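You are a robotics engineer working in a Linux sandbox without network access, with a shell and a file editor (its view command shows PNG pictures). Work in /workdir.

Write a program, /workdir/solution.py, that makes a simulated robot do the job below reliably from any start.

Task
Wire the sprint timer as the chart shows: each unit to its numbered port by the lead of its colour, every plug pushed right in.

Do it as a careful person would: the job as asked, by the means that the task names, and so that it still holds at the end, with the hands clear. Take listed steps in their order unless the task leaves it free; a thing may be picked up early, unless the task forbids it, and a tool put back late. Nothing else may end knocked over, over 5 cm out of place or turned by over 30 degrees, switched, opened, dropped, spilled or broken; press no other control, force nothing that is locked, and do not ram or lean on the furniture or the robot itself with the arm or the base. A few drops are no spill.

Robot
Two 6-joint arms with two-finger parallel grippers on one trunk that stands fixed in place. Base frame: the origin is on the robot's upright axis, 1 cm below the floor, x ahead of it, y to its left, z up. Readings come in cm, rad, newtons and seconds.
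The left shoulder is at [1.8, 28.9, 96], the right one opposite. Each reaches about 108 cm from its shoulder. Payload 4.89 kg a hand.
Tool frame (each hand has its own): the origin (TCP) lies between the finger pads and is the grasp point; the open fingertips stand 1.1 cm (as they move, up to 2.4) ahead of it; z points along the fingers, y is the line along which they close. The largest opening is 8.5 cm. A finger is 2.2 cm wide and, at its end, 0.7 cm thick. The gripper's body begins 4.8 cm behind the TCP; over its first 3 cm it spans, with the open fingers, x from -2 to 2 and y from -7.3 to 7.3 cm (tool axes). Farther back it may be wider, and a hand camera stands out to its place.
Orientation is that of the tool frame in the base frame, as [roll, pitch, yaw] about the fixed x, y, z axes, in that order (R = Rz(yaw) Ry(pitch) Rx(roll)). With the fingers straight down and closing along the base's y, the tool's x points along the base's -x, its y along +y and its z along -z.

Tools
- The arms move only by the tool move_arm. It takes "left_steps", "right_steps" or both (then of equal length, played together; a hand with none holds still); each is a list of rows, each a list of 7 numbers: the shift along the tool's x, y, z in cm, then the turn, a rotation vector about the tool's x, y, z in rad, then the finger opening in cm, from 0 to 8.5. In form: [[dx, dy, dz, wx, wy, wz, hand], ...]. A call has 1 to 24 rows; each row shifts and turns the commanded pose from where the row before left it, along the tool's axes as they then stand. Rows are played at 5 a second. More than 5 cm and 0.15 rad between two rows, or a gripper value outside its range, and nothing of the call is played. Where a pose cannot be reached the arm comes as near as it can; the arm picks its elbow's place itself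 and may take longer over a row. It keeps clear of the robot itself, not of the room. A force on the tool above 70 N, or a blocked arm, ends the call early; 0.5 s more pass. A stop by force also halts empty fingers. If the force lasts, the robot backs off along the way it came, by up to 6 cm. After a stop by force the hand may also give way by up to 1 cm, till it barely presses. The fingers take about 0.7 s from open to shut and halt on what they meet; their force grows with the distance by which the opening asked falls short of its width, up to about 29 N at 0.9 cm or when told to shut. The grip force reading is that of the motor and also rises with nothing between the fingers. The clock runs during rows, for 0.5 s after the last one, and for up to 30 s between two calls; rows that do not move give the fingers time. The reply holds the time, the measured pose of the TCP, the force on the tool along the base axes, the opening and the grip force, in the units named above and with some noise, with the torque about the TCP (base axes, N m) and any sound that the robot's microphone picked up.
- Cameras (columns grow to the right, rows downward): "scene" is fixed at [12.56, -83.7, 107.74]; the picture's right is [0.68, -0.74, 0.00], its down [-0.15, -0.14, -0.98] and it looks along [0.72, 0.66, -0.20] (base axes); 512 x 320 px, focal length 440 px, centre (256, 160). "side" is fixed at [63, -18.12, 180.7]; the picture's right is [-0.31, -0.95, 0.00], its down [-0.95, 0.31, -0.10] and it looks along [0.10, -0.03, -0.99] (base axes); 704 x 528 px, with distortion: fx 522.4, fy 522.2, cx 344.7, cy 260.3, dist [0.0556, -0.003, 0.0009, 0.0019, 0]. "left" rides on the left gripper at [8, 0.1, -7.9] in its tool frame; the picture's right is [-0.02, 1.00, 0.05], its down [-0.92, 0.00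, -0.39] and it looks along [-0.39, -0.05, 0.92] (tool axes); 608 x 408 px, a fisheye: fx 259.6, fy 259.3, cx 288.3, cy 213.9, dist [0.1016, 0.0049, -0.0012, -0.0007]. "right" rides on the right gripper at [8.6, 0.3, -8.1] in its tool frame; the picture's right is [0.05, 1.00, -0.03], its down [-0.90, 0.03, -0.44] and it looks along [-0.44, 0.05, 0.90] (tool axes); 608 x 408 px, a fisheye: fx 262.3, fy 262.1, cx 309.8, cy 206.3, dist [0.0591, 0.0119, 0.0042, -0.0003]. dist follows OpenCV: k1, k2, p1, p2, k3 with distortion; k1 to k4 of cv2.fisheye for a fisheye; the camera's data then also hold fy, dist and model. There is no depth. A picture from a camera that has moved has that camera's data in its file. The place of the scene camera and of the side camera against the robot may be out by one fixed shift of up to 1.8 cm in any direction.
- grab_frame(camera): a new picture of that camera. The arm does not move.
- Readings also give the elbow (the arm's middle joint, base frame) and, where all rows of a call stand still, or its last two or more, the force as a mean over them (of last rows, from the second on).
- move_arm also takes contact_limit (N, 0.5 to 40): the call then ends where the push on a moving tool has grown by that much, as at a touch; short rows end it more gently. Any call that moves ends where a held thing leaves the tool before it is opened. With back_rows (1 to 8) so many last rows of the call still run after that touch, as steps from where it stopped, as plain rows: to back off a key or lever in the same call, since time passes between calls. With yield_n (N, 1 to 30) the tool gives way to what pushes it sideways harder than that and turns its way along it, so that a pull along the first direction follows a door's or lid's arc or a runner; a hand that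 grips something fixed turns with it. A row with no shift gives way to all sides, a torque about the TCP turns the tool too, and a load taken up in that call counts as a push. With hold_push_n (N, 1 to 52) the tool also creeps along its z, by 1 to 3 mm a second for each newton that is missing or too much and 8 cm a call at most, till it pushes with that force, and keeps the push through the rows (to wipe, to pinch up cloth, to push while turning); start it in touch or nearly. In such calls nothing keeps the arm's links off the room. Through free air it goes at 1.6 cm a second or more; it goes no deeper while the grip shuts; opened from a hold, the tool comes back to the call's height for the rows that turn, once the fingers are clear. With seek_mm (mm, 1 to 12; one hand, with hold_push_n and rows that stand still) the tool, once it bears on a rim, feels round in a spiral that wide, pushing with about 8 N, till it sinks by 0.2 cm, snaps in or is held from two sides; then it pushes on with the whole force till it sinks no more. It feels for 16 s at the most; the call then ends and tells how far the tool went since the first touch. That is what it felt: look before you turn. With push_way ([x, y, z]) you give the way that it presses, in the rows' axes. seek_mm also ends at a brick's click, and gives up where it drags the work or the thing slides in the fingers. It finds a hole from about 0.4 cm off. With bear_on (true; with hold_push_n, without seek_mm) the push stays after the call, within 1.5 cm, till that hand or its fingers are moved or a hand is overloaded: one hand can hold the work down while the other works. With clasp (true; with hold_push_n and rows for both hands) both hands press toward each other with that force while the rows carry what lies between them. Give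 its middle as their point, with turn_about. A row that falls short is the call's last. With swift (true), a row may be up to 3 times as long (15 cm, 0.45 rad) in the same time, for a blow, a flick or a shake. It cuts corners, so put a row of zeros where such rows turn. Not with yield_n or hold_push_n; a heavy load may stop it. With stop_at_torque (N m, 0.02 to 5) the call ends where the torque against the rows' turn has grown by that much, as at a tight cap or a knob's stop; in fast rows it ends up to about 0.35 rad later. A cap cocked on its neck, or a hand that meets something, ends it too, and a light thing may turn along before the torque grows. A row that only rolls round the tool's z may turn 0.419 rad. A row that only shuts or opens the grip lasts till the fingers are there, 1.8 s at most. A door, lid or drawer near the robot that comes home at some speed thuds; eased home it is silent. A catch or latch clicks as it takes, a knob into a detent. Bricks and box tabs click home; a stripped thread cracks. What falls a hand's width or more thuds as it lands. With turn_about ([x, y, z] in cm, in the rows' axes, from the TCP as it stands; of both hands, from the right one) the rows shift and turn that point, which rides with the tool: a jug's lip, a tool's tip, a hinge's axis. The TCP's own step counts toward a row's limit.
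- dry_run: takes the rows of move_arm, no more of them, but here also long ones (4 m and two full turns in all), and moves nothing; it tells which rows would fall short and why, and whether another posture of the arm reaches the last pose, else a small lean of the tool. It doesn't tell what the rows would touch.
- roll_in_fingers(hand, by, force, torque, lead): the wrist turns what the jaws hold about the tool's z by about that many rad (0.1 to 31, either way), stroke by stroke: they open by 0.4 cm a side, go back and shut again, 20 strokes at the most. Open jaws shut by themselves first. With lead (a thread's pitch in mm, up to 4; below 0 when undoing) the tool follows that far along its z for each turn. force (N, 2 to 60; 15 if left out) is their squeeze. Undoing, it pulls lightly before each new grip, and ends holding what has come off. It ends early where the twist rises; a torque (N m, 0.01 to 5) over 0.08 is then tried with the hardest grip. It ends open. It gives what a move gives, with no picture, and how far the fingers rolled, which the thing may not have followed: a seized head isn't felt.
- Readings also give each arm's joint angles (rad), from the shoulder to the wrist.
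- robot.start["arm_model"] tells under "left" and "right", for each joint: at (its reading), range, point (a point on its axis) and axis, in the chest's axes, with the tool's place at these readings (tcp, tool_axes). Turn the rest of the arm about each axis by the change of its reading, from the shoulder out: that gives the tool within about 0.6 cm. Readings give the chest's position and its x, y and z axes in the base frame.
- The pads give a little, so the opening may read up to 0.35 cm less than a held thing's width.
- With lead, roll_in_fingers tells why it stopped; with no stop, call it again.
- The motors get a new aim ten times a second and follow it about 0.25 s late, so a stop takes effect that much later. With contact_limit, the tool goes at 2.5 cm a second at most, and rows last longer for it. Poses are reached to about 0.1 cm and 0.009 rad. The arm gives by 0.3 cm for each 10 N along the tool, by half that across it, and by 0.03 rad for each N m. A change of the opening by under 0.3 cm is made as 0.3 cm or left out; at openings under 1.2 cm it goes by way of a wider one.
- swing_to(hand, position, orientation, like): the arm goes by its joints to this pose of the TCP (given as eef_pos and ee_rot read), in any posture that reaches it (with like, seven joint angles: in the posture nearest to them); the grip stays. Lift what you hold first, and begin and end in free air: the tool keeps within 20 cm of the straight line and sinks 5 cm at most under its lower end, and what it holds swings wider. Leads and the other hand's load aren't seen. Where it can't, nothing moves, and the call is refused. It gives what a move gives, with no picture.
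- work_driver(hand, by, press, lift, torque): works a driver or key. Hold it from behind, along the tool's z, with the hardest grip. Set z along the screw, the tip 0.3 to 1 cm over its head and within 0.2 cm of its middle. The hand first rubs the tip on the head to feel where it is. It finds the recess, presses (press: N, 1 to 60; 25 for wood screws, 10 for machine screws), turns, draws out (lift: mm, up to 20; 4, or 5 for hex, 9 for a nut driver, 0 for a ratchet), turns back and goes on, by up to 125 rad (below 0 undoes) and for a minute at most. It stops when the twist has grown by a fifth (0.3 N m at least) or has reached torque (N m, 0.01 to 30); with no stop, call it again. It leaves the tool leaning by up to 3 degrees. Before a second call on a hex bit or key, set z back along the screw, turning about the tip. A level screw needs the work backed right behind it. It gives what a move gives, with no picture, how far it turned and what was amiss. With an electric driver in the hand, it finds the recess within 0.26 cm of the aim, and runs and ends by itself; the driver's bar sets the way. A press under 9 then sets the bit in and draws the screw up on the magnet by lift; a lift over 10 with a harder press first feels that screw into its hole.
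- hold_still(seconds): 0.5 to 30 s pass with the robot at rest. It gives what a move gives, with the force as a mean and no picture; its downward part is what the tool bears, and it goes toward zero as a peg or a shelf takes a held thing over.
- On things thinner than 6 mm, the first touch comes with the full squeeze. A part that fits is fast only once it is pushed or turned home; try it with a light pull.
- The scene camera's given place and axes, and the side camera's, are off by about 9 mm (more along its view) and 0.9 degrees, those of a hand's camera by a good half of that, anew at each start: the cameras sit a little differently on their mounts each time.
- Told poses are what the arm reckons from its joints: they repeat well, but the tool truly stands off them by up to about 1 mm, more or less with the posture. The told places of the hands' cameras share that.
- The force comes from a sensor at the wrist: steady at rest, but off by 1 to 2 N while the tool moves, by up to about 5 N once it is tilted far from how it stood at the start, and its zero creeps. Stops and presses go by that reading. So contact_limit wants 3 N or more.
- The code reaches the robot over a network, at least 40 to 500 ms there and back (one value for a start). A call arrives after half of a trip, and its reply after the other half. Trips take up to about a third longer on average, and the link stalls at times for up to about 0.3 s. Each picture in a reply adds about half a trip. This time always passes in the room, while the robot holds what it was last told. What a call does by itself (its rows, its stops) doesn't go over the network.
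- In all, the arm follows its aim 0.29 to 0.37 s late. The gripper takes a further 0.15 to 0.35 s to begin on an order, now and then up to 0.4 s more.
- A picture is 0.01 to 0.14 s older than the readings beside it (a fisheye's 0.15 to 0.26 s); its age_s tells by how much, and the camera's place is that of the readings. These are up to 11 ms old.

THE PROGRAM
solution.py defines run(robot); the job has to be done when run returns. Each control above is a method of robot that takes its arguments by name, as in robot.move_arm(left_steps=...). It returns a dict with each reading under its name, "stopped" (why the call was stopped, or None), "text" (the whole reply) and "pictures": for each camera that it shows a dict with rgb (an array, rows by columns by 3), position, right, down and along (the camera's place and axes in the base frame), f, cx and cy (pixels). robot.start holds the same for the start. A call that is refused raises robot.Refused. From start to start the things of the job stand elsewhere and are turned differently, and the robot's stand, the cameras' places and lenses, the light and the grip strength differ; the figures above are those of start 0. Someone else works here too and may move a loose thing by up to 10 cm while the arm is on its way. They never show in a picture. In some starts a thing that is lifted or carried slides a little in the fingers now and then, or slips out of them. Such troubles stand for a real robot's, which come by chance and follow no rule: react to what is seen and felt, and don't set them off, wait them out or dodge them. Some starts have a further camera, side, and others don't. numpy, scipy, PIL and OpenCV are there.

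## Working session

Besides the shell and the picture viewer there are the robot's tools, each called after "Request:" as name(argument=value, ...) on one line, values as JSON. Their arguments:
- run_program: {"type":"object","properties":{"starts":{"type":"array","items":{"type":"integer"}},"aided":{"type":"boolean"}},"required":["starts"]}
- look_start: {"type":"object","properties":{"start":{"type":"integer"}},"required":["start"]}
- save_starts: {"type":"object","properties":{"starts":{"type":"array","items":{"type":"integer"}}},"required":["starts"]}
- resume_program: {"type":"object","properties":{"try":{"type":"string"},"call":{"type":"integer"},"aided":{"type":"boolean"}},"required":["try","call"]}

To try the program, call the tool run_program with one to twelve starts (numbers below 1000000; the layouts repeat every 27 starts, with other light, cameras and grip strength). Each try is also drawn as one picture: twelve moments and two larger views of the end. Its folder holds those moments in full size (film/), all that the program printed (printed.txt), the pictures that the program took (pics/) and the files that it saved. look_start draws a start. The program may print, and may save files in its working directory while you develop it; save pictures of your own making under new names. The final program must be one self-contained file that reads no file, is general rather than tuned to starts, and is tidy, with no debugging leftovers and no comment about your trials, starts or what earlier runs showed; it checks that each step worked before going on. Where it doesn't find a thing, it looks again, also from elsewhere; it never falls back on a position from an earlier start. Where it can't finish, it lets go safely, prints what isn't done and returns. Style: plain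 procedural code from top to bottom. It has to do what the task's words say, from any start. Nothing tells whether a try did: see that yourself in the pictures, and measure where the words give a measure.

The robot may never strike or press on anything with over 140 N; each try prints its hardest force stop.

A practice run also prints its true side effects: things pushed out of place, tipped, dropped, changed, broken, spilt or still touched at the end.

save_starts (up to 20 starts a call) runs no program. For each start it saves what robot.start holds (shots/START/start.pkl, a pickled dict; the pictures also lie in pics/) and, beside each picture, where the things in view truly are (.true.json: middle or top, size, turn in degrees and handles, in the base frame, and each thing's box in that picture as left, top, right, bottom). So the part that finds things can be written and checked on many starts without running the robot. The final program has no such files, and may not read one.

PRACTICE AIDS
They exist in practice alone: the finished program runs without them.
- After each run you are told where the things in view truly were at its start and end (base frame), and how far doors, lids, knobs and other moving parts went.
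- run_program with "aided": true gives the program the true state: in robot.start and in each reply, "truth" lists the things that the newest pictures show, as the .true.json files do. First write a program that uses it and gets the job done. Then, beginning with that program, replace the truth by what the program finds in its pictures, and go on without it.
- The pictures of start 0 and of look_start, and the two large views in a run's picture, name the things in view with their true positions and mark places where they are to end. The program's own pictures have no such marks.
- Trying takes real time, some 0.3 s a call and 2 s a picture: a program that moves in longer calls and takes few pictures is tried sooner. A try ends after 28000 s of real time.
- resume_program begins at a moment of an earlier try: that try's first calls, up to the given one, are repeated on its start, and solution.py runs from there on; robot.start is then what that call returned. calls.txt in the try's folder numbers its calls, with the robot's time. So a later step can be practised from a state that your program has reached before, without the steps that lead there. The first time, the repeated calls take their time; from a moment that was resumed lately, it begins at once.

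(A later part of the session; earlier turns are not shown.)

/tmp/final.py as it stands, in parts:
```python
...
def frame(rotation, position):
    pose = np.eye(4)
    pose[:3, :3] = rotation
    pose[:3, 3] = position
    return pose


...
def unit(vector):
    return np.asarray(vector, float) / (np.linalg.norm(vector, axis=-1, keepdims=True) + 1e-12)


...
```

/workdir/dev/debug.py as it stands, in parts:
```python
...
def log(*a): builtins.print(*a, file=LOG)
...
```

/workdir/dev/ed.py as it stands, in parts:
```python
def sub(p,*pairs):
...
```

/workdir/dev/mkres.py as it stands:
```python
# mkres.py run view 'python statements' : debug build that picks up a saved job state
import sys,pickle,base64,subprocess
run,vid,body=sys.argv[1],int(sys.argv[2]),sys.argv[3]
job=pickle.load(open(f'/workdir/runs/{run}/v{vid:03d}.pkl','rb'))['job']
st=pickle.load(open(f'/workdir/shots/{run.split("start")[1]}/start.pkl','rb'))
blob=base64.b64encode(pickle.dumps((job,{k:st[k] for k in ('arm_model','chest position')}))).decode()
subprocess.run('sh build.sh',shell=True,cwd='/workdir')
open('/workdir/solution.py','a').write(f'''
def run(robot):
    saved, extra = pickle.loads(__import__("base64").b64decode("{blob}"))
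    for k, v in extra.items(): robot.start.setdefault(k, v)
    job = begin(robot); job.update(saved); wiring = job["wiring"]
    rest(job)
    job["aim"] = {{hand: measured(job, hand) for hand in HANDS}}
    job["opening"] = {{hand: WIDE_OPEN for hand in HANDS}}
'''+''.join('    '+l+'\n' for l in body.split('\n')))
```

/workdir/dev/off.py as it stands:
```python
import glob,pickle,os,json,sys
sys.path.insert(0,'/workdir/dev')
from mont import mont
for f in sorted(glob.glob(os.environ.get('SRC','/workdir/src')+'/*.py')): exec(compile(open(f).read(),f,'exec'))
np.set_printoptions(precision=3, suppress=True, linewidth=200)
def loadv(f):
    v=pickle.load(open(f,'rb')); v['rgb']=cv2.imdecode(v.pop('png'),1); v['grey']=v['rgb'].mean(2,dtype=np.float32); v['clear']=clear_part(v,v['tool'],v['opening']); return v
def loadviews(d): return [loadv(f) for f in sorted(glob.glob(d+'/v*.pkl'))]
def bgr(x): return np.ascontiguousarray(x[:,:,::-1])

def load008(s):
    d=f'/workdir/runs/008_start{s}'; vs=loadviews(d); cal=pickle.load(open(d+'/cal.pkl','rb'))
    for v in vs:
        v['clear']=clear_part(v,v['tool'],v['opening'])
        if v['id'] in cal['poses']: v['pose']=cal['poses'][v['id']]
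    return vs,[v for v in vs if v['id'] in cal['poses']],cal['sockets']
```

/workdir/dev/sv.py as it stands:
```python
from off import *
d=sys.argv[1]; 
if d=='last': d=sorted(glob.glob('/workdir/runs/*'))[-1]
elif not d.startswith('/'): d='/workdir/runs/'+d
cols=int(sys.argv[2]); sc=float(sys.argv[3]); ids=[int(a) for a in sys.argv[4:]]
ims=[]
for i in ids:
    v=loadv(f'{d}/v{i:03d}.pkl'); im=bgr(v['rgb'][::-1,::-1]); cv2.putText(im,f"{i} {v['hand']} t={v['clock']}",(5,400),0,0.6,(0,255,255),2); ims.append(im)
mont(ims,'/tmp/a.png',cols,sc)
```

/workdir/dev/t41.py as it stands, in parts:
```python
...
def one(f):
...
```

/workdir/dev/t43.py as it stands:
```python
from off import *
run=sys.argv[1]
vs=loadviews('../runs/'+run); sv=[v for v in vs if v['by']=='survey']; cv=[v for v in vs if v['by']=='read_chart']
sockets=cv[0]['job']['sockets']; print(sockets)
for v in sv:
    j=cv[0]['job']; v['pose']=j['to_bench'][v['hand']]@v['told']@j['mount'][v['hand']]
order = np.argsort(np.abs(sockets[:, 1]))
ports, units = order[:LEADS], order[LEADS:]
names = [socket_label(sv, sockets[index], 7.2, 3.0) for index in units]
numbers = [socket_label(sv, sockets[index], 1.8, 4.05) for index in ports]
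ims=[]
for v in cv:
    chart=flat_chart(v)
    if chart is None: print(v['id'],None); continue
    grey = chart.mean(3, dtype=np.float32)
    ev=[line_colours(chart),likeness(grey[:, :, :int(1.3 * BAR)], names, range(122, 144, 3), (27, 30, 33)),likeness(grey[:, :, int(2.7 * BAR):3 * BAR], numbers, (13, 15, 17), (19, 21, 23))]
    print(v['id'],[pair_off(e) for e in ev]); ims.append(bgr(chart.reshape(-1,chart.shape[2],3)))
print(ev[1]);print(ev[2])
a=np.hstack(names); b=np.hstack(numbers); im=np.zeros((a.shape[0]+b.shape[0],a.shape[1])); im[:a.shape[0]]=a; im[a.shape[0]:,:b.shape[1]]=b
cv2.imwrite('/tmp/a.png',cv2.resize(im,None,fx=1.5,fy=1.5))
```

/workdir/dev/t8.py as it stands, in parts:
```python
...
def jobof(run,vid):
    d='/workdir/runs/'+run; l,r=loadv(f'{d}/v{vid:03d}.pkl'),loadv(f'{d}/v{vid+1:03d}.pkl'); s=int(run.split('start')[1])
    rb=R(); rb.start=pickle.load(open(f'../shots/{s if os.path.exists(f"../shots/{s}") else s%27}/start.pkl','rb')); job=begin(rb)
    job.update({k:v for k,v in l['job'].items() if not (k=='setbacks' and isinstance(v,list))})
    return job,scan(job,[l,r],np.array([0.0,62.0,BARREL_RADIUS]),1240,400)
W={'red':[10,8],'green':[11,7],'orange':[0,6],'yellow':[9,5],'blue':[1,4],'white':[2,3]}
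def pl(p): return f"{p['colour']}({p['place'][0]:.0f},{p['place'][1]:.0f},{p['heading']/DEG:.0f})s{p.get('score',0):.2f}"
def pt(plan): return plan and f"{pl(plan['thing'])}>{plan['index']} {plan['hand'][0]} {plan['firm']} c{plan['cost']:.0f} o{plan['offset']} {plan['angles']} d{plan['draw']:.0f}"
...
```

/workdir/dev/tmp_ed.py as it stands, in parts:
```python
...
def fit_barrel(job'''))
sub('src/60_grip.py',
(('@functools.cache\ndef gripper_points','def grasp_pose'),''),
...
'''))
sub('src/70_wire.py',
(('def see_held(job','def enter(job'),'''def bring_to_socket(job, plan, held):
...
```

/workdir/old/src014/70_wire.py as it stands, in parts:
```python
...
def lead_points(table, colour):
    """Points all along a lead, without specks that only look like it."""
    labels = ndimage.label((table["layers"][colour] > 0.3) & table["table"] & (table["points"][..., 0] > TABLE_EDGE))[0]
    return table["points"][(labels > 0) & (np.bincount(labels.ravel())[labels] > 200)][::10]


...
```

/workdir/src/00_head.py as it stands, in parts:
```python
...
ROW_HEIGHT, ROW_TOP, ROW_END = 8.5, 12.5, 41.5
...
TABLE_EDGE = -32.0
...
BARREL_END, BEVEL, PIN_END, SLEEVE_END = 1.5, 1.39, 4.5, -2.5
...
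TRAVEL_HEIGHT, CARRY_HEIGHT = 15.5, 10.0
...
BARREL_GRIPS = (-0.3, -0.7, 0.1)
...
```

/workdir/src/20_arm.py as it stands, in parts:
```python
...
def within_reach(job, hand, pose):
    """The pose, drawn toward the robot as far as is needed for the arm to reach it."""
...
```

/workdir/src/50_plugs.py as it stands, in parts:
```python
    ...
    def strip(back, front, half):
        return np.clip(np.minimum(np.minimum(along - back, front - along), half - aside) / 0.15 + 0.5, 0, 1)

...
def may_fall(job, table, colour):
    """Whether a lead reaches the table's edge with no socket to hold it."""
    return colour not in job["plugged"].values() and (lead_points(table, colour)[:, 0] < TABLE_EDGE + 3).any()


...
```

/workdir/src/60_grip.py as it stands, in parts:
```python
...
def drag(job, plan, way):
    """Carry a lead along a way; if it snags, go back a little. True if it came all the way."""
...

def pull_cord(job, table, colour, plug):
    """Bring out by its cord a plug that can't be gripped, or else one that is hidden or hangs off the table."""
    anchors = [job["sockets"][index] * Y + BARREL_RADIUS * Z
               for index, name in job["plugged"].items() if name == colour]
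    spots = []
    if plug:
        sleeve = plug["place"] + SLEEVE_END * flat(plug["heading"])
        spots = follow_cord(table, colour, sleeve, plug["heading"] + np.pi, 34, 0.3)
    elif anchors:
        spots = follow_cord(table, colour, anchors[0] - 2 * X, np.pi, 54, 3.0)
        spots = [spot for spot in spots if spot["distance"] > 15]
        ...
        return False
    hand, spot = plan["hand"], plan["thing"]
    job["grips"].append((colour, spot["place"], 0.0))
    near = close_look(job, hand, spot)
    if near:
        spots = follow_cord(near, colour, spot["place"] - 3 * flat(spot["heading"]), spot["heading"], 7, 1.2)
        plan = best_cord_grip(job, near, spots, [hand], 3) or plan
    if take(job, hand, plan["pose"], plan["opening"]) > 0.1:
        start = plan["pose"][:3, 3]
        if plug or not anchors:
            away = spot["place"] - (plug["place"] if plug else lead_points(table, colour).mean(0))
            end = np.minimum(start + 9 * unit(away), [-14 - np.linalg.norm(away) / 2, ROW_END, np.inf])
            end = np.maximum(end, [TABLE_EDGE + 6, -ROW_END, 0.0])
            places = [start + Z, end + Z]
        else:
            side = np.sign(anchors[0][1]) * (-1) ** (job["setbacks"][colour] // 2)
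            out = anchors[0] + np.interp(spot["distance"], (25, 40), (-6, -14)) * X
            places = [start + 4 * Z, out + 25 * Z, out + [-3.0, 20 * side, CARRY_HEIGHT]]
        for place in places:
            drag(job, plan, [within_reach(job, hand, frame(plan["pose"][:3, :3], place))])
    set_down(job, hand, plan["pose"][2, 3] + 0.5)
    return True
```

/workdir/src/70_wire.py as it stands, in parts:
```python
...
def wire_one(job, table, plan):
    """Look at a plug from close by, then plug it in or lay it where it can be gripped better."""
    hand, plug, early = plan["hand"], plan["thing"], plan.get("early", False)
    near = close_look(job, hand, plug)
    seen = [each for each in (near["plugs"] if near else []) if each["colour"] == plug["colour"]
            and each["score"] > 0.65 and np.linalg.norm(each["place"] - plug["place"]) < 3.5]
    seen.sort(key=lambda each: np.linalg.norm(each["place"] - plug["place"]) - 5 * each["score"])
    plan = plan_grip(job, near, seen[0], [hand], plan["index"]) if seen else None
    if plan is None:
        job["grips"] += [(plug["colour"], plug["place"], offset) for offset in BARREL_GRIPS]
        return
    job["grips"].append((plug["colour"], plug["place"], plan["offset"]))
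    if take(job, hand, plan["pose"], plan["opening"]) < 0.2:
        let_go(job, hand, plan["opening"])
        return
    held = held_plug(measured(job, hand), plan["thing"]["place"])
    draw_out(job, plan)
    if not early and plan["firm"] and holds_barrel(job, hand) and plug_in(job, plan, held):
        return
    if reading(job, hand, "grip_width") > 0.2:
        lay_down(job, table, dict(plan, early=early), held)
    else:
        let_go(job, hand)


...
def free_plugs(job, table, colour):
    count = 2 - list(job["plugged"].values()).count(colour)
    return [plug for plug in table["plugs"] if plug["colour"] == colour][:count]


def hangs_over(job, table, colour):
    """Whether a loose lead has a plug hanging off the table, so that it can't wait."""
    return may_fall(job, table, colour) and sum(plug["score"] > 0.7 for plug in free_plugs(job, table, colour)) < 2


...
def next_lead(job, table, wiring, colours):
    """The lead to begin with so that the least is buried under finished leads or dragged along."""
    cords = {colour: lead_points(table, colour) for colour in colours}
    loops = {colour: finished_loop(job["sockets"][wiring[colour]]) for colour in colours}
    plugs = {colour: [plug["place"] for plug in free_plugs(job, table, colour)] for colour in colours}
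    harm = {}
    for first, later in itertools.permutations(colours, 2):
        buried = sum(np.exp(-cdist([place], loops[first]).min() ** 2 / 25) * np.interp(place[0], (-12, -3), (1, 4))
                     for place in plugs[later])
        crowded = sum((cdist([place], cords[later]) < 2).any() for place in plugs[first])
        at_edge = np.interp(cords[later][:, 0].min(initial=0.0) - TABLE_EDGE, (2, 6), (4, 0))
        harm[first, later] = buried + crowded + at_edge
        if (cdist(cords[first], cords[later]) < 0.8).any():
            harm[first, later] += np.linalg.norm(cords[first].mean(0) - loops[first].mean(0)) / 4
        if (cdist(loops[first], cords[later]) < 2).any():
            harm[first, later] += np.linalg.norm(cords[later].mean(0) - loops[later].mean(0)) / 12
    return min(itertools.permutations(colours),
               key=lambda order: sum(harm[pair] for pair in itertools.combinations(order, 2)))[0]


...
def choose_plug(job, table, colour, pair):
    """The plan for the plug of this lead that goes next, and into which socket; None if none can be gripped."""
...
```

```bash
cd /workdir/dev && python - <<'E'
from ed import sub
sub('src/70_wire.py',
('''    """Whether a loose lead has a plug hanging off the table, so that it can't wait."""
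    return may_fall(job, table, colour) and sum(plug["score"] > 0.7 for plug in free_plugs(job, table, colour)) < 2
''','''    """Whether a loose lead has a plug on the table's edge or hanging off it, so that it can't wait."""
    safe = [plug["score"] > 0.7 and plug["place"][0] > TABLE_EDGE + 2 for plug in free_plugs(job, table, colour)]
    return may_fall(job, table, colour) and sum(safe) < 2
'''),
('''np.linalg.norm(cords[first].mean(0) - loops[first].mean(0)) / 4
''','''np.linalg.norm(cords[first].mean(0) - loops[first].mean(0)) / 4 + 2 * at_edge
'''),
('''offset) for offset in BARREL_GRIPS]
''','''offset) for offset in BARREL_GRIPS * (1 if seen else 2)]
'''))
sub('src/60_grip.py',
(('''def pull_cord(job''','''    anchors = [job'''),'''def pulling_way(job, table, plan, plug, anchors):
    """Where the hand takes a held cord: along the table away from its plug, or up and over to fetch an unseen one."""
    spot, start = plan["thing"], plan["pose"][:3, 3]
    if plug or not (anchors or may_fall(job, table, spot["colour"])):
        away = spot["place"] - (plug["place"] if plug else lead_points(table, spot["colour"]).mean(0))
        end = np.minimum(start + 9 * unit(away), [-14 - np.linalg.norm(away) / 2, ROW_END, np.inf])
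        return [start + Z, np.maximum(end, [TABLE_EDGE + 6, -ROW_END, 0.0]) + Z]
    out = anchors[0] + np.interp(spot["distance"], (25, 40), (-6, -14)) * X if anchors else start * Y - 10 * X
    side = np.sign(out[1]) * (-1) ** (job["setbacks"][spot["colour"]] // 2)
    return [start + 4 * Z, out + 25 * Z, out + [-3.0, 20 * side, CARRY_HEIGHT]]


def pull_cord(job, table, colour, plug):
    """Bring out by its cord a plug that can't be gripped, or else one that is hidden or hangs off the table."""
'''),
(('''        start = plan["pose"][:3, 3]
        if plug or not anchors''','''            drag(job, plan, [within_reach(job, hand, frame(plan'''),'''        for place in pulling_way(job, table, plan, plug, anchors):
'''))
E
cat ed.py; sed -n '/^def pulling_way/,$p' ../src/60_grip.py; awk 'length>120' ../src/*.py
cat > t47.py <<'E'
from t8 import *
for vid in (17,30,43,53,66,69,74,86):
    job,table=jobof('029_start218',vid); W=job['wiring']
    rest=[c for c in W if not set(W[c])<=set(job['plugged'])]; order=[]; h=[c for c in rest if hangs_over(job,table,c)]
    while rest: c=next_lead(job,table,W,rest); order.append(c); rest.remove(c)
    print(vid,order,h,[pl(p) for p in table['plugs'] if p['colour']=='yellow'],pt(choose_plug(job,table,'yellow',W['yellow'])))
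E
python t47.py; grep -n "look 8[4-7] " ../runs/029_start218/log.txt
```

```text
def sub(p,*pairs):
    p='/workdir/'+p; s=open(p).read()
    for a,b in pairs:
        if isinstance(a,tuple):
            i=s.index(a[0]); j=s.index(a[1],i) if a[1] else len(s); s=s[:i]+b+s[j:]
        else:
            assert s.count(a)==1,(p,a,s.count(a)); s=s.replace(a,b)
    open(p,'w').write(s)
def pulling_way(job, table, plan, plug, anchors):
    """Where the hand takes a held cord: along the table away from its plug, or up and over to fetch an unseen one."""
    spot, start = plan["thing"], plan["pose"][:3, 3]
    if plug or not (anchors or may_fall(job, table, spot["colour"])):
        away = spot["place"] - (plug["place"] if plug else lead_points(table, spot["colour"]).mean(0))
        end = np.minimum(start + 9 * unit(away), [-14 - np.linalg.norm(away) / 2, ROW_END, np.inf])
        return [start + Z, np.maximum(end, [TABLE_EDGE + 6, -ROW_END, 0.0]) + Z]
    out = anchors[0] + np.interp(spot["distance"], (25, 40), (-6, -14)) * X if anchors else start * Y - 10 * X
    side = np.sign(out[1]) * (-1) ** (job["setbacks"][spot["colour"]] // 2)
    return [start + 4 * Z, out + 25 * Z, out + [-3.0, 20 * side, CARRY_HEIGHT]]


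def pull_cord(job, table, colour, plug):
    """Bring out by its cord a plug that can't be gripped, or else one that is hidden or hangs off the table."""
    anchors = [job["sockets"][index] * Y + BARREL_RADIUS * Z
               for index, name in job["plugged"].items() if name == colour]
    spots = []
    if plug:
        sleeve = plug["place"] + SLEEVE_END * flat(plug["heading"])
        spots = follow_cord(table, colour, sleeve, plug["heading"] + np.pi, 34, 0.3)
    elif anchors:
        spots = follow_cord(table, colour, anchors[0] - 2 * X, np.pi, 54, 3.0)
        spots = [spot for spot in spots if spot["distance"] > 15]
    plan = (best_cord_grip(job, table, spots, None, 3 if plug else 48)
            or best_cord_grip(job, table, outer_cord(table, colour), None, 0))
    if plan is None:
        return False
    hand, spot = plan["hand"], plan["thing"]
    job["grips"].append((colour, spot["place"], 0.0))
    near = close_look(job, hand, spot)
    if near:
        spots = follow_cord(near, colour, spot["place"] - 3 * flat(spot["heading"]), spot["heading"], 7, 1.2)
        plan = best_cord_grip(job, near, spots, [hand], 3) or plan
    if take(job, hand, plan["pose"], plan["opening"]) > 0.1:
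        for place in pulling_way(job, table, plan, plug, anchors):
            drag(job, plan, [within_reach(job, hand, frame(plan["pose"][:3, :3], place))])
    set_down(job, hand, plan["pose"][2, 3] + 0.5)
    return True
17 ['green', 'white', 'red', 'orange', 'blue', 'yellow'] [] ['yellow(-21,20,-93)s1.03', 'yellow(-25,20,-93)s1.02'] yellow(-25,20,-93)s1.02>9 l False c-11 o2.9 (0, 0, 0) d-0
30 ['white', 'red', 'orange', 'blue', 'yellow'] [] ['yellow(-28,21,-108)s0.89', 'yellow(-26,22,-120)s0.89'] yellow(-28,21,-108)s0.89>9 l False c-2 o4.3 (0, 0, 0) d5
43 ['red', 'orange', 'blue', 'yellow'] [] ['yellow(-28,21,-108)s0.89', 'yellow(-26,22,-120)s0.89'] yellow(-28,21,-108)s0.89>9 l False c-2 o4.3 (0, 0, 0) d5
53 ['orange', 'blue', 'yellow'] [] ['yellow(-28,21,-111)s1.00', 'yellow(-25,22,-120)s0.96'] yellow(-25,22,-120)s0.96>9 l False c-4 o-3.0 (0, 0, 0) d-4
66 ['blue', 'yellow'] [] ['yellow(-28,21,-111)s0.99', 'yellow(-25,22,-120)s0.98'] yellow(-25,22,-120)s0.98>9 l False c-4 o-3.0 (0, 0, 0) d-4
69 ['blue', 'yellow'] [] ['yellow(-26,20,-120)s0.98', 'yellow(-28,22,60)s0.61'] yellow(-26,20,-120)s0.98>9 l False c-10 o2.9 (0, 0, 0) d-0
74 ['blue', 'yellow'] [] ['yellow(-29,23,-165)s0.94', 'yellow(-29,20,-174)s0.82'] yellow(-29,20,-174)s0.82>9 l False c-8 o2.9 (0, 0, 0) d-0
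86 ['yellow', 'blue'] ['yellow'] [] None
415:   look 84 right overview 1334.8
420:   look 85 left close_look 1359.2
436:   look 86 left overview 1438.0
437:   look 87 right overview 1439.7
```

Request:
save_starts(starts=[218])

```text
shots/218: start.pkl, pics/000_scene.true.json, pics/000_right.true.json, pics/000_left.true.json, pics/000_side.true.json
```

```bash
cd /workdir/dev && python - <<'E'
from ed import sub
sub('src/70_wire.py',
('''    safe = [plug["score"] > 0.7 and plug["place"][0] > TABLE_EDGE + 2 for plug in free_plugs(job, table, colour)]
''','''    safe = [plug["score"] > 0.7 and plug["place"][0] + min(0.0, PIN_END * np.cos(plug["heading"])) > TABLE_EDGE + 2
            for plug in free_plugs(job, table, colour)]
'''))
E
awk 'length>120' ../src/*.py; grep "look 7[45] " ../runs/029_start218/log.txt; grep -E " 14(3[5-9]|40)\.| 12[0-4].\." ../runs/029_start218/calls.txt | grep grab; cd ..; python dev/mkres.py 029_start218 87 'wire_leads(job, wiring)
log("END", job["plugged"], job["home"], job["setbacks"])
for hand in HANDS: park(job, hand)'
```

```text
   look 74 left overview 1214.3
   look 75 right overview 1216.1
411 1214.6 s grab_frame
413 1216.4 s grab_frame
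417 1234.5 s grab_frame
462 1438.3 s grab_frame
464 1440.0 s grab_frame
```

Request:
resume_program(try="029_start218", call=464)

```text
start 218: the program ran to its end; ended at 2063 s after 203 calls; force stops 0; side effects: none; picture: runs/031_start218/film.png
truly, at the start (base frame, cm): green lead middle [53.0, -31.4, 74.4]; green plug middle [51.0, -14.0, 74.9], turned 0.0 degrees; green plug middle [55.0, -14.0, 74.9], turned 0.0 degrees; red lead middle [60.5, 19.6, 74.6]; red plug middle [60.9, 2.5, 74.9], turned -172.0 degrees; red plug middle [64.9, 3.1, 74.9], turned -173.0 degrees; yellow lead middle [57.9, 33.0, 74.7]; yellow plug middle [54.0, 16.0, 74.9], turned 175.0 degrees; yellow plug middle [57.6, 15.7, 74.9], turned 175.0 degrees; white lead middle [70.5, -22.9, 74.4]; white plug middle [69.7, -5.5, 74.9], turned -4.0 degrees; white plug middle [73.7, -5.8, 74.9], turned -4.0 degrees; blue lead middle [63.6, 26.9, 74.6]; blue plug middle [70.5, 11.6, 74.9], turned -150.0 degrees; blue plug middle [74.4, 12.5, 74.9], turned -148.0 degrees; orange lead middle [61.0, -25.4, 74.4]
truly, at the end (base frame, cm): green lead middle [64.0, 16.6, 75.7]; green plug middle [78.4, 33.7, 78.2], turned -91.0 degrees; green plug middle [78.0, 2.8, 78.2], turned -90.0 degrees; red lead middle [68.3, 12.9, 77.3]; red plug middle [78.1, 7.2, 78.2], turned -90.0 degrees; red plug middle [78.3, 24.2, 78.2], turned -90.0 degrees; yellow lead middle [69.2, 1.5, 77.3]; yellow plug middle [78.1, 14.7, 78.2], turned -91.0 degrees; yellow plug middle [78.0, -6.0, 78.2], turned 90.0 degrees; white lead middle [67.1, -26.5, 76.1]; white plug middle [77.8, -22.3, 78.2], turned -91.0 degrees; white plug middle [77.9, -14.8, 78.2], turned -91.0 degrees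; blue lead middle [69.0, -11.1, 77.1]; blue plug middle [77.7, -31.8, 78.2], turned -90.0 degrees; blue plug middle [77.8, -10.4, 78.2], turned -91.0 degrees; orange lead middle [65.5, -21.2, 75.7]
```

```bash
cd /workdir/dev && python lg.py 030 | cut -c1-260; for s in 220 216 226 217; do python lg.py 029_start$s | cut -c1-200; done
```

```text
== 029_start220
v18 green(-28,-8,66)s1.03>11 l FIRM c0 o-0.3 (0,12,0) w1.39 FIT 0.00,-0.02,0,s0.92 g-0.96s0.9 w1.39 SNAP-21 
  ok v25:green(-21,-8,-90)>7 v30:orange(-14,-17,75)>0 v35:orange(-18,-16,72)>6 v40:yellow(-22,16,-108)>9 v45:yellow(-26,16,-96)>5 
v50 red(-12,10,-69)s1.05>10 l shift c12 o0.1 (0,0,0) w1.39 LAY (-10,28,66) NO:drag
v53 red(-12,13,-78)s1.04>8 l FIRM c-18 o0.1 (0,12,0)
v53 blue(-4,14,-39)s1.03>4 l FIRM c1 o-0.7 (0,12,8) EARLY w1.39 LAY (-12,29,99)
v56 red(-11,11,-69)s1.03>8 l FIRM c-19 o-0.3 (0,12,0)
v56 blue(-6,11,-33)s1.02>4 l FIRM c0 o-0.3 (0,12,0) EARLY w1.37 LAY (-12,-9,-89) NO:drag
v59 red(-12,7,-60)s1.02>8 l shift c19 o4.3 (0,0,0) d5 w0.65 LAY (-11,-13,-79)
v62 red(-11,-7,-87)s1.07>8 l shift c12 o2.9 (0,0,0) d5 w0.60 NO:draw_out LAY (-12,-20,-90) NO:drag NO:let_go
  ok v65:red(-12,14,96)>8 
v70 red(-12,-7,-93)s1.06>10 l shift c19 o2.9 (0,0,0) d5 NO:take w0.65 LAY (-12,-19,-93)
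v73 red(-12,-14,-93)s1.04>10 l FIRM c0 o-0.3 (0,12,0) w1.39 FIT 0.02,0.03,-2,s0.94 NO:enter NO:enter(seek1.46) SNAP-0
v78 white(-4,-9,93)s1.03>3 l shift c13 o-0.3 (0,0,-22) NO:take w1.27 LAY (-10,-10,135)
v81 white(-7,-10,87)s1.01>3 l shift c12 o2.9 (0,0,-8) w0.65 LAY (-20,-3,130)
  ok v84:white(-18,-6,129)>2 v89:white(-14,-9,102)>3 v94:blue(-10,21,108)>4 
v99 blue none CORD blue(-11,-0,9) l shift c13 o0.0 (0,0,0) d-4 CORD blue(-11,-0,4) l shift c16 o0.0 (0,0,0) d-4 w0.24 NO:drag
v102 blue none CORD blue(-19,1,-60) l shift c19 o0.0 (0,0,0) d-4 CORD blue(-19,1,-65) l shift c18 o0.0 (0,0,0) d-4 w0.29
v109 blue none CORD blue(-21,-4,-25) l shift c10 o0.0 (0,0,0) d-4 CORD blue(-21,-3,-30) l shift c17 o0.0 (0,0,0) d-4 w0.24
v112 blue(-12,-19,42)s0.92>1 r FIRM c12 o-0.7 (0,12,0) d-4 w1.37 FIT 0.00,1.17,-19,s0.71 FIT 1.28,0.00,0,s0.61 g-0.03s-0.
v118 blue(-5,-27,0)s0.91>1 r FIRM c0 o-0.3 (0,12,0) w1.39 FIT 0.04,0.03,-2,s0.82 SNAP-13 
END [] {'red': 4, 'orange': 0, 'yellow': 0, 'green': 0, 'blue': 6, 'white': 2} 1990.0 cpu 90
== 029_start216
WIRING {'red': [10, 8], 'green': [11, 7], 'orange': [0, 5], 'yellow': [9, 6], 'blue': [1, 4], 'white': [2, 3]}

v23 yellow(-24,13,-96)s1.01>9 r FIRM c-26 o-0.3 (0,12,0)
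v23 blue(-4,17,-72)s1.03>4 r FIRM c2 o-0.3 (0,12,15) EARLY w1.40 LAY (-10,12,-105)
v26 yellow(-24,13,-96)s1.02>9 r FIRM c-26 o-0.3 (0,12,0)
v26 blue(-8,15,-63)s1.03>4 r FIRM c1 o0.1 (0,12,0) EARLY w1.36 LAY (-13,5,-97) NO:drag NO:set_down
  ok v29:yellow(-24,13,-96)>9 
v34 yellow(-28,13,-96)s1.01>6 r FIRM c-20 o-0.3 (0,12,0)
v34 orange(-7,0,90)s1.05>5 r FIRM c0 o-0.3 (0,12,-8) EARLY w1.36 LAY (-13,-0,130)
  ok v37:yellow(-28,13,-96)>6 v42:red(-15,14,-96)>10 
v47 red(-18,13,-96)s0.78>8 r shift c13 o4.3 (0,0,0) d5 w0.64 LAY (-20,1,-98)
  ok v50:red(-20,5,-93)>8 v55:green(-22,-7,96)>7 
v60 green(-26,-8,132)s1.02>11 r shift c10 o-0.3 (0,0,0) w1.36 LAY (-20,11,87)
  ok v63:green(-19,11,93)>11 
v68 white(-5,-9,114)s1.01>3 r shift c12 o-0.3 (0,0,-15) w1.40 LAY (-16,-12,162)
  ok v71:white(-16,-11,156)>2 
v76 white(-10,-11,120)s0.96>3 r shift c14 o-3.0 (0,0,0) d-4 w0.71 LAY (-15,-8,129)
  ok v79:white(-16,-5,126)>3 
v84 orange(-13,2,105)s0.98>5 r shift c12 o2.9 (0,0,0) w0.64 LAY (-21,9,125)
  ok v87:orange(-19,6,123)>0 v92:orange(-10,1,84)>5 
v97 blue(-12,24,126)s0.56>4 r FIRM c-5 o-0.7 (0,12,0) d-4
v100 blue(-9,8,-84)s1.01>4 r shift c19 o-0.7 (0,0,0) d-4 NO:take w0.00
v103 blue(-9,8,-84)s1.04>4 r FIRM c7 o-0.7 (0,12,0) d-4 w1.40 FIT 0.04,0.05,-1,s0.70 FIT 0.08,0.00,0,s0.70 SNAP-9
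v108 blue(-12,-7,-84)s0.81>1 r shift c12 o3.6 (0,0,0) d5 w0.64 LAY (-14,-18,-91)
v111 blue(-14,-13,-96)s0.99>1 r FIRM c0 o-0.3 (0,12,0) w1.36 FIT -0.02,-0.07,-1,s0.85 SNAP-16 
END [] {'red': 1, 'orange': 2, 'yellow': 0, 'green': 1, 'blue': 5, 'white': 2} 2164.6 cpu 93
== 029_start226
v18 green(-26,-7,96)s1.05>11 l shift c12 o2.9 (0,0,0) w0.61 LAY (-15,-0,55)
  ok v21:green(-22,-6,111)>11 
v26 green(-9,16,78)s1.04>7 l FIRM c-26 o-0.3 (0,12,0)
v26 blue(-6,4,-96)s1.05>4 l FIRM c2 o-0.3 (0,12,15) EARLY w1.39 LAY (-10,-2,-110)
v29 green(-9,16,81)s1.03>7 l shift c18 o3.6 (0,0,0) d5 w0.61 LAY (-10,43,90)
v32 green(-6,41,81)s0.99>7 l shift c12 o0.1 (0,0,-15) NO:take w1.39 LAY (-11,47,103)
  ok v35:green(-10,47,96)>7 v40:red(-18,7,-93)>10 
v45 red(-13,10,-99)s0.97>8 l shift c12 o2.9 (0,0,0) w0.61 LAY (-16,1,-102)
  ok v48:red(-15,4,-93)>8 v53:yellow(-30,28,-72)>9 
v58 yellow(-19,20,-87)s0.89>5 l shift c14 o-3.0 (0,0,0) d-4 w0.68 LAY (-18,14,-84)
v61 yellow(-14,14,-51)s0.88>5 l shift c26 o0.1 (0,0,0) d-4 w1.36 LAY (-13,5,-68) NO:drag(lost)
  ok v64:yellow(-12,5,-75)>5 v69:orange(-14,-12,96)>0 v74:orange(-18,-19,69)>6 
v79 white(-6,-10,105)s1.01>3 l shift c12 o-0.3 (0,0,-15) w1.39 LAY (-13,-15,161)
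  ok v82:white(-8,-7,69)>3 v87:white(-13,-12,-78)>2 
v92 blue(-10,-2,-102)s0.92>4 l shift c12 o2.9 (0,0,0) d5 w0.61 LAY (-14,-11,-108)
  ok v95:blue(-14,-8,-108)>4 
v100 blue(-11,9,-69)s0.94>1 l FIRM c0 o-0.3 (0,12,0) d-4 w1.39 FIT 0.00,-0.03,-0,s0.84 NO:enter NO:enter(seek0.95) SNAP-17 
END [] {'red': 1, 'orange': 0, 'yellow': 2, 'green': 3, 'blue': 2, 'white': 1} 1848.2 cpu 88
== 029_start217
  ok v18:green(-28,-16,78)>11 v23:green(-21,-12,-72)>7 v28:white(-5,-9,66)>3 v33:white(-9,-7,69)>2 v38:orange(-13,-4,63)>0 v43:orange(-18,-7,96)>6 
v48 blue(-3,16,-87)s1.01>4 r shift c15 o-0.3 (0,0,27) NO:take w0.00
v51 blue(-3,16,-87)s1.01>4 r shift c18 o-3.0 (0,12,22) w0.24 LAY (-8,17,-126) NO:drag NO:set_down
v54 blue(-7,15,-84)s0.96>4 r FIRM c2 o0.1 (0,12,8) w1.36 FIT -0.02,-0.03,-1,s0.77 g-0.93s0.7 w1.36 SNAP-22 
v61 blue(-13,13,-153)s1.06>1 l shift c22 o-3.0 (0,0,0) d-4 w0.76 LAY (-12,5,-116)
v64 blue(-14,3,-123)s0.97>1 r FIRM c0 o-0.3 (0,12,0) w1.40 FIT 0.50,0.03,-8,s0.77 g-0.51s0.7 w1.40 SNAP-15 
v71 red(-14,10,-90)s0.97>10 r shift c12 o2.9 (0,0,0) d5 w0.64 LAY (-13,-1,-87)
  ok v74:red(-13,2,-87)>10 
v79 red(-19,9,-87)s0.97>8 r shift c25 o2.9 (0,0,0) d5 w0.64 LAY (-10,4,-56)
  ok v82:red(-12,7,-57)>8 
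v87 yellow(-20,-5,-102)s0.88>9 r shift c13 o4.3 (0,0,0) d5 w0.60 LAY (-22,-17,-98)
  ok v90:yellow(-22,-4,-75)>9 
v95 yellow(-20,-8,-108)s0.99>5 r FIRM c0 o-0.3 (0,12,0) w1.40 FIT -0.02,-0.03,0,s0.90 SNAP-17 
END [] {'red': 2, 'orange': 0, 'yellow': 1, 'green': 0, 'blue': 3, 'white': 0} 1843.7 cpu 70
```

```bash
cd /workdir/dev && python lg.py 031 | cut -c1-260; python - <<'E'
import pickle,glob
for d in sorted(glob.glob('../runs/029*')):
    print(d[-3:], [l.strip()[7:] for l in open(d+'/log.txt') if l.startswith('WIRING')])
E
python sv.py 029_start216 2 1.3 15 16 124 127
```

```text
== 031_start218
v6 yellow none CORD None CORD yellow(-27,13,-15) l shift c11 o0.0 (0,0,0) d-4 CORD yellow(-27,13,-10) l shift c16 o0.0 (0,0,0) d-4 w0.23
v9 yellow(-19,29,156)s1.06>9 l shift c13 o4.3 (0,0,0) d5 w0.63 LAY (-14,44,99)
  ok v12:yellow(-15,37,96)>9 
v21 yellow(-2,19,6)s0.67>5 l FIRM c-66 o-0.3 (0,20,8)
v28 yellow none CORD yellow(-29,10,-5) l shift c14 o0.0 (0,0,0) CORD yellow(-26,10,5) l shift c12 o0.0 (0,0,0) d-4 w0.21 NO:set_down
  ok v31:yellow(-29,5,150)>5 v36:blue(-9,-5,45)>1 
END {11: 'green', 7: 'green', 2: 'white', 3: 'white', 10: 'red', 8: 'red', 0: 'orange', 6: 'orange', 4: 'blue', 9: 'yellow', 5: 'yellow', 1: 'blue'} {0, 1, 2, 3, 4, 5, 6, 7, 8, 9, 10, 11} {'red': 0, 'orange': 1, 'yellow': 4, 'green': 1, 'blue': 5, 'white': 1}
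216 ["{'red': [10, 8], 'green': [11, 7], 'orange': [0, 5], 'yellow': [9, 6], 'blue': [1, 4], 'white': [2, 3]}"]
217 ["{'red': [10, 8], 'green': [11, 7], 'orange': [0, 6], 'yellow': [9, 5], 'blue': [1, 4], 'white': [2, 3]}"]
218 ["{'red': [10, 8], 'green': [11, 7], 'orange': [0, 6], 'yellow': [9, 5], 'blue': [1, 4], 'white': [2, 3]}"]
220 ["{'red': [10, 8], 'green': [11, 7], 'orange': [0, 6], 'yellow': [9, 5], 'blue': [1, 4], 'white': [2, 3]}"]
224 ["{'red': [10, 8], 'green': [11, 7], 'orange': [0, 6], 'yellow': [9, 5], 'blue': [1, 4], 'white': [2, 3]}"]
226 ["{'red': [10, 8], 'green': [11, 7], 'orange': [0, 6], 'yellow': [9, 5], 'blue': [1, 4], 'white': [2, 3]}"]
227 ["{'red': [10, 8], 'green': [11, 7], 'orange': [0, 6], 'yellow': [9, 5], 'blue': [1, 4], 'white': [2, 3]}"]
228 ["{'red': [10, 8], 'green': [11, 7], 'orange': [0, 6], 'yellow': [9, 5], 'blue': [1, 4], 'white': [2, 3]}"]
229 ["{'red': [10, 8], 'green': [11, 7], 'orange': [0, 6], 'yellow': [9, 5], 'blue': [1, 4], 'white': [2, 3]}"]
230 ["{'red': [10, 8], 'green': [11, 7], 'orange': [0, 6], 'yellow': [9, 5], 'blue': [1, 4], 'white': [2, 3]}"]
231 ["{'red': [10, 8], 'green': [11, 7], 'orange': [0, 6], 'yellow': [9, 5], 'blue': [1, 4], 'white': [2, 3]}"]
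234 ['None']Traceback (most recent call last):
  File "/workdir/dev/sv.py", line 8, in <module>
    v=loadv(f'{d}/v{i:03d}.pkl'); im=bgr(v['rgb'][::-1,::-1]); cv2.putText(im,f"{i} {v['hand']} t={v['clock']}",(5,400),0,0.6,(0,255,255),2); ims.append(im)
  File "/workdir/dev/off.py", line 7, in loadv
    v=pickle.load(open(f,'rb')); v['rgb']=cv2.imdecode(v.pop('png'),1); v['grey']=v['rgb'].mean(2,dtype=np.float32); v['clear']=clear_part(v,v['tool'],v['opening']); return v
                  ~~~~^^^^^^^^
FileNotFoundError: [Errno 2] No such file or directory: '/workdir/runs/029_start216/v127.pkl'
```

View /tmp/a.png

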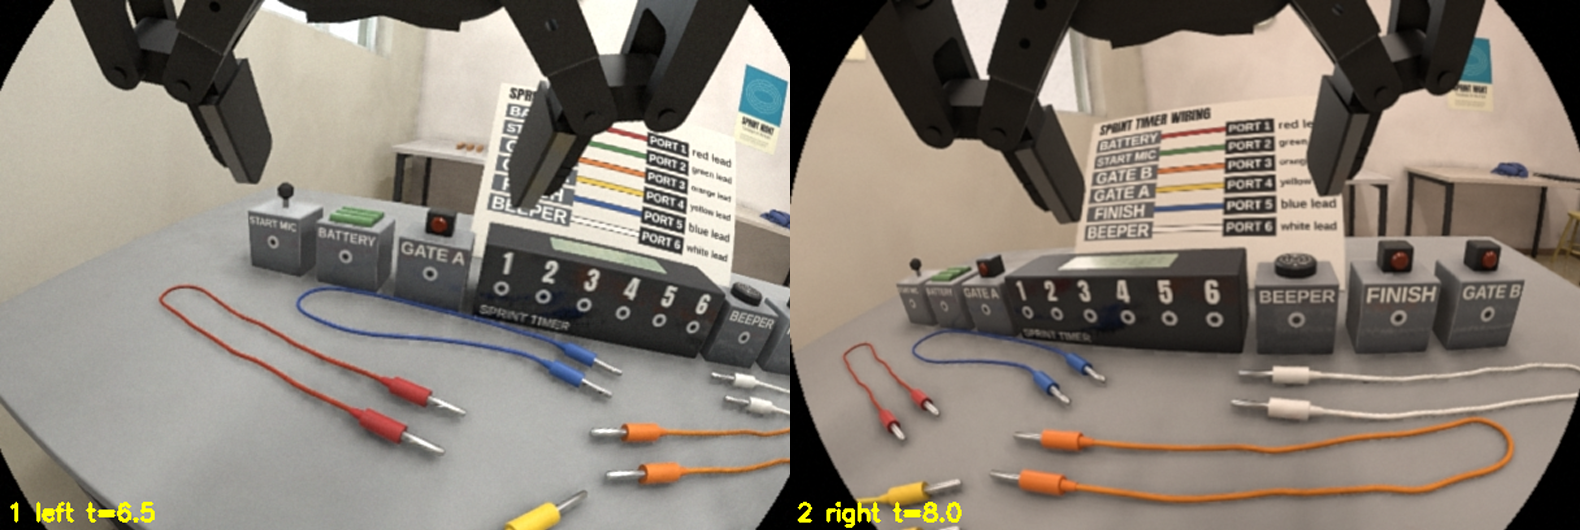

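```bash
cd /workdir/dev && python t43.py 029_start216; cp /tmp/a.png /tmp/b.png; grep "read_chart" ../runs/029_start216/log.txt; python sv.py 029_start216 2 1.3 $(grep "read_chart" ../runs/029_start216/log.txt | awk '{print $2}')
```

```text
[[  0.    -38.059   4.   ]
 [  0.    -28.535   4.   ]
 [  0.    -19.038   4.   ]
 [  0.    -11.529   4.   ]
 [  0.     -7.134   4.   ]
 [  0.     -2.738   4.   ]
 [  0.      1.665   4.   ]
 [  0.      6.067   4.   ]
 [  0.     10.47    4.   ]
 [  0.     17.966   4.   ]
 [  0.     27.448   4.   ]
 [  0.     36.948   4.   ]]
19 [(array([0, 3, 1, 2, 4, 5]), np.float64(0.1441660182929816)), (array([2, 4, 5, 0, 3, 1]), np.float64(0.27286797761917114)), (array([4, 2, 1, 0, 3, 5]), np.float64(0.05398446321487427))]
20 [(array([0, 3, 1, 2, 4, 5]), np.float64(0.12593733406815222)), (array([2, 4, 5, 0, 3, 1]), np.float64(0.24080073833465576)), (array([4, 2, 1, 0, 3, 5]), np.float64(0.03358560800552368))]
21 [(array([0, 3, 1, 2, 4, 5]), np.float64(0.14330405903784715)), (array([2, 4, 5, 0, 3, 1]), np.float64(0.2677356004714966)), (array([4, 2, 1, 0, 3, 5]), np.float64(0.0429040789604187))]
[[0.405 0.512 0.941 0.213 0.53  0.382]
 [0.266 0.469 0.525 0.198 0.923 0.307]
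 [0.827 0.292 0.393 0.245 0.328 0.948]
 [0.95  0.303 0.396 0.218 0.337 0.803]
 [0.322 0.405 0.399 0.362 0.457 0.295]
 [0.391 0.946 0.507 0.313 0.41  0.354]]
[[0.681 0.807 0.767 0.733 0.932 0.718]
 [0.739 0.808 0.933 0.701 0.796 0.731]
 [0.73  0.842 0.817 0.81  0.788 0.823]
 [0.869 0.938 0.566 0.646 0.766 0.744]
 [0.698 0.832 0.663 0.942 0.719 0.91 ]
 [0.796 0.89  0.625 0.846 0.699 0.955]]
   look 19 right read_chart 104.9
   look 20 left read_chart 115.7
   look 21 right read_chart 126.2[ WARN:0@3.685] global loadsave.cpp:1063 imwrite_ Unsupported depth image for selected encoder is fallbacked to CV_8U.
```

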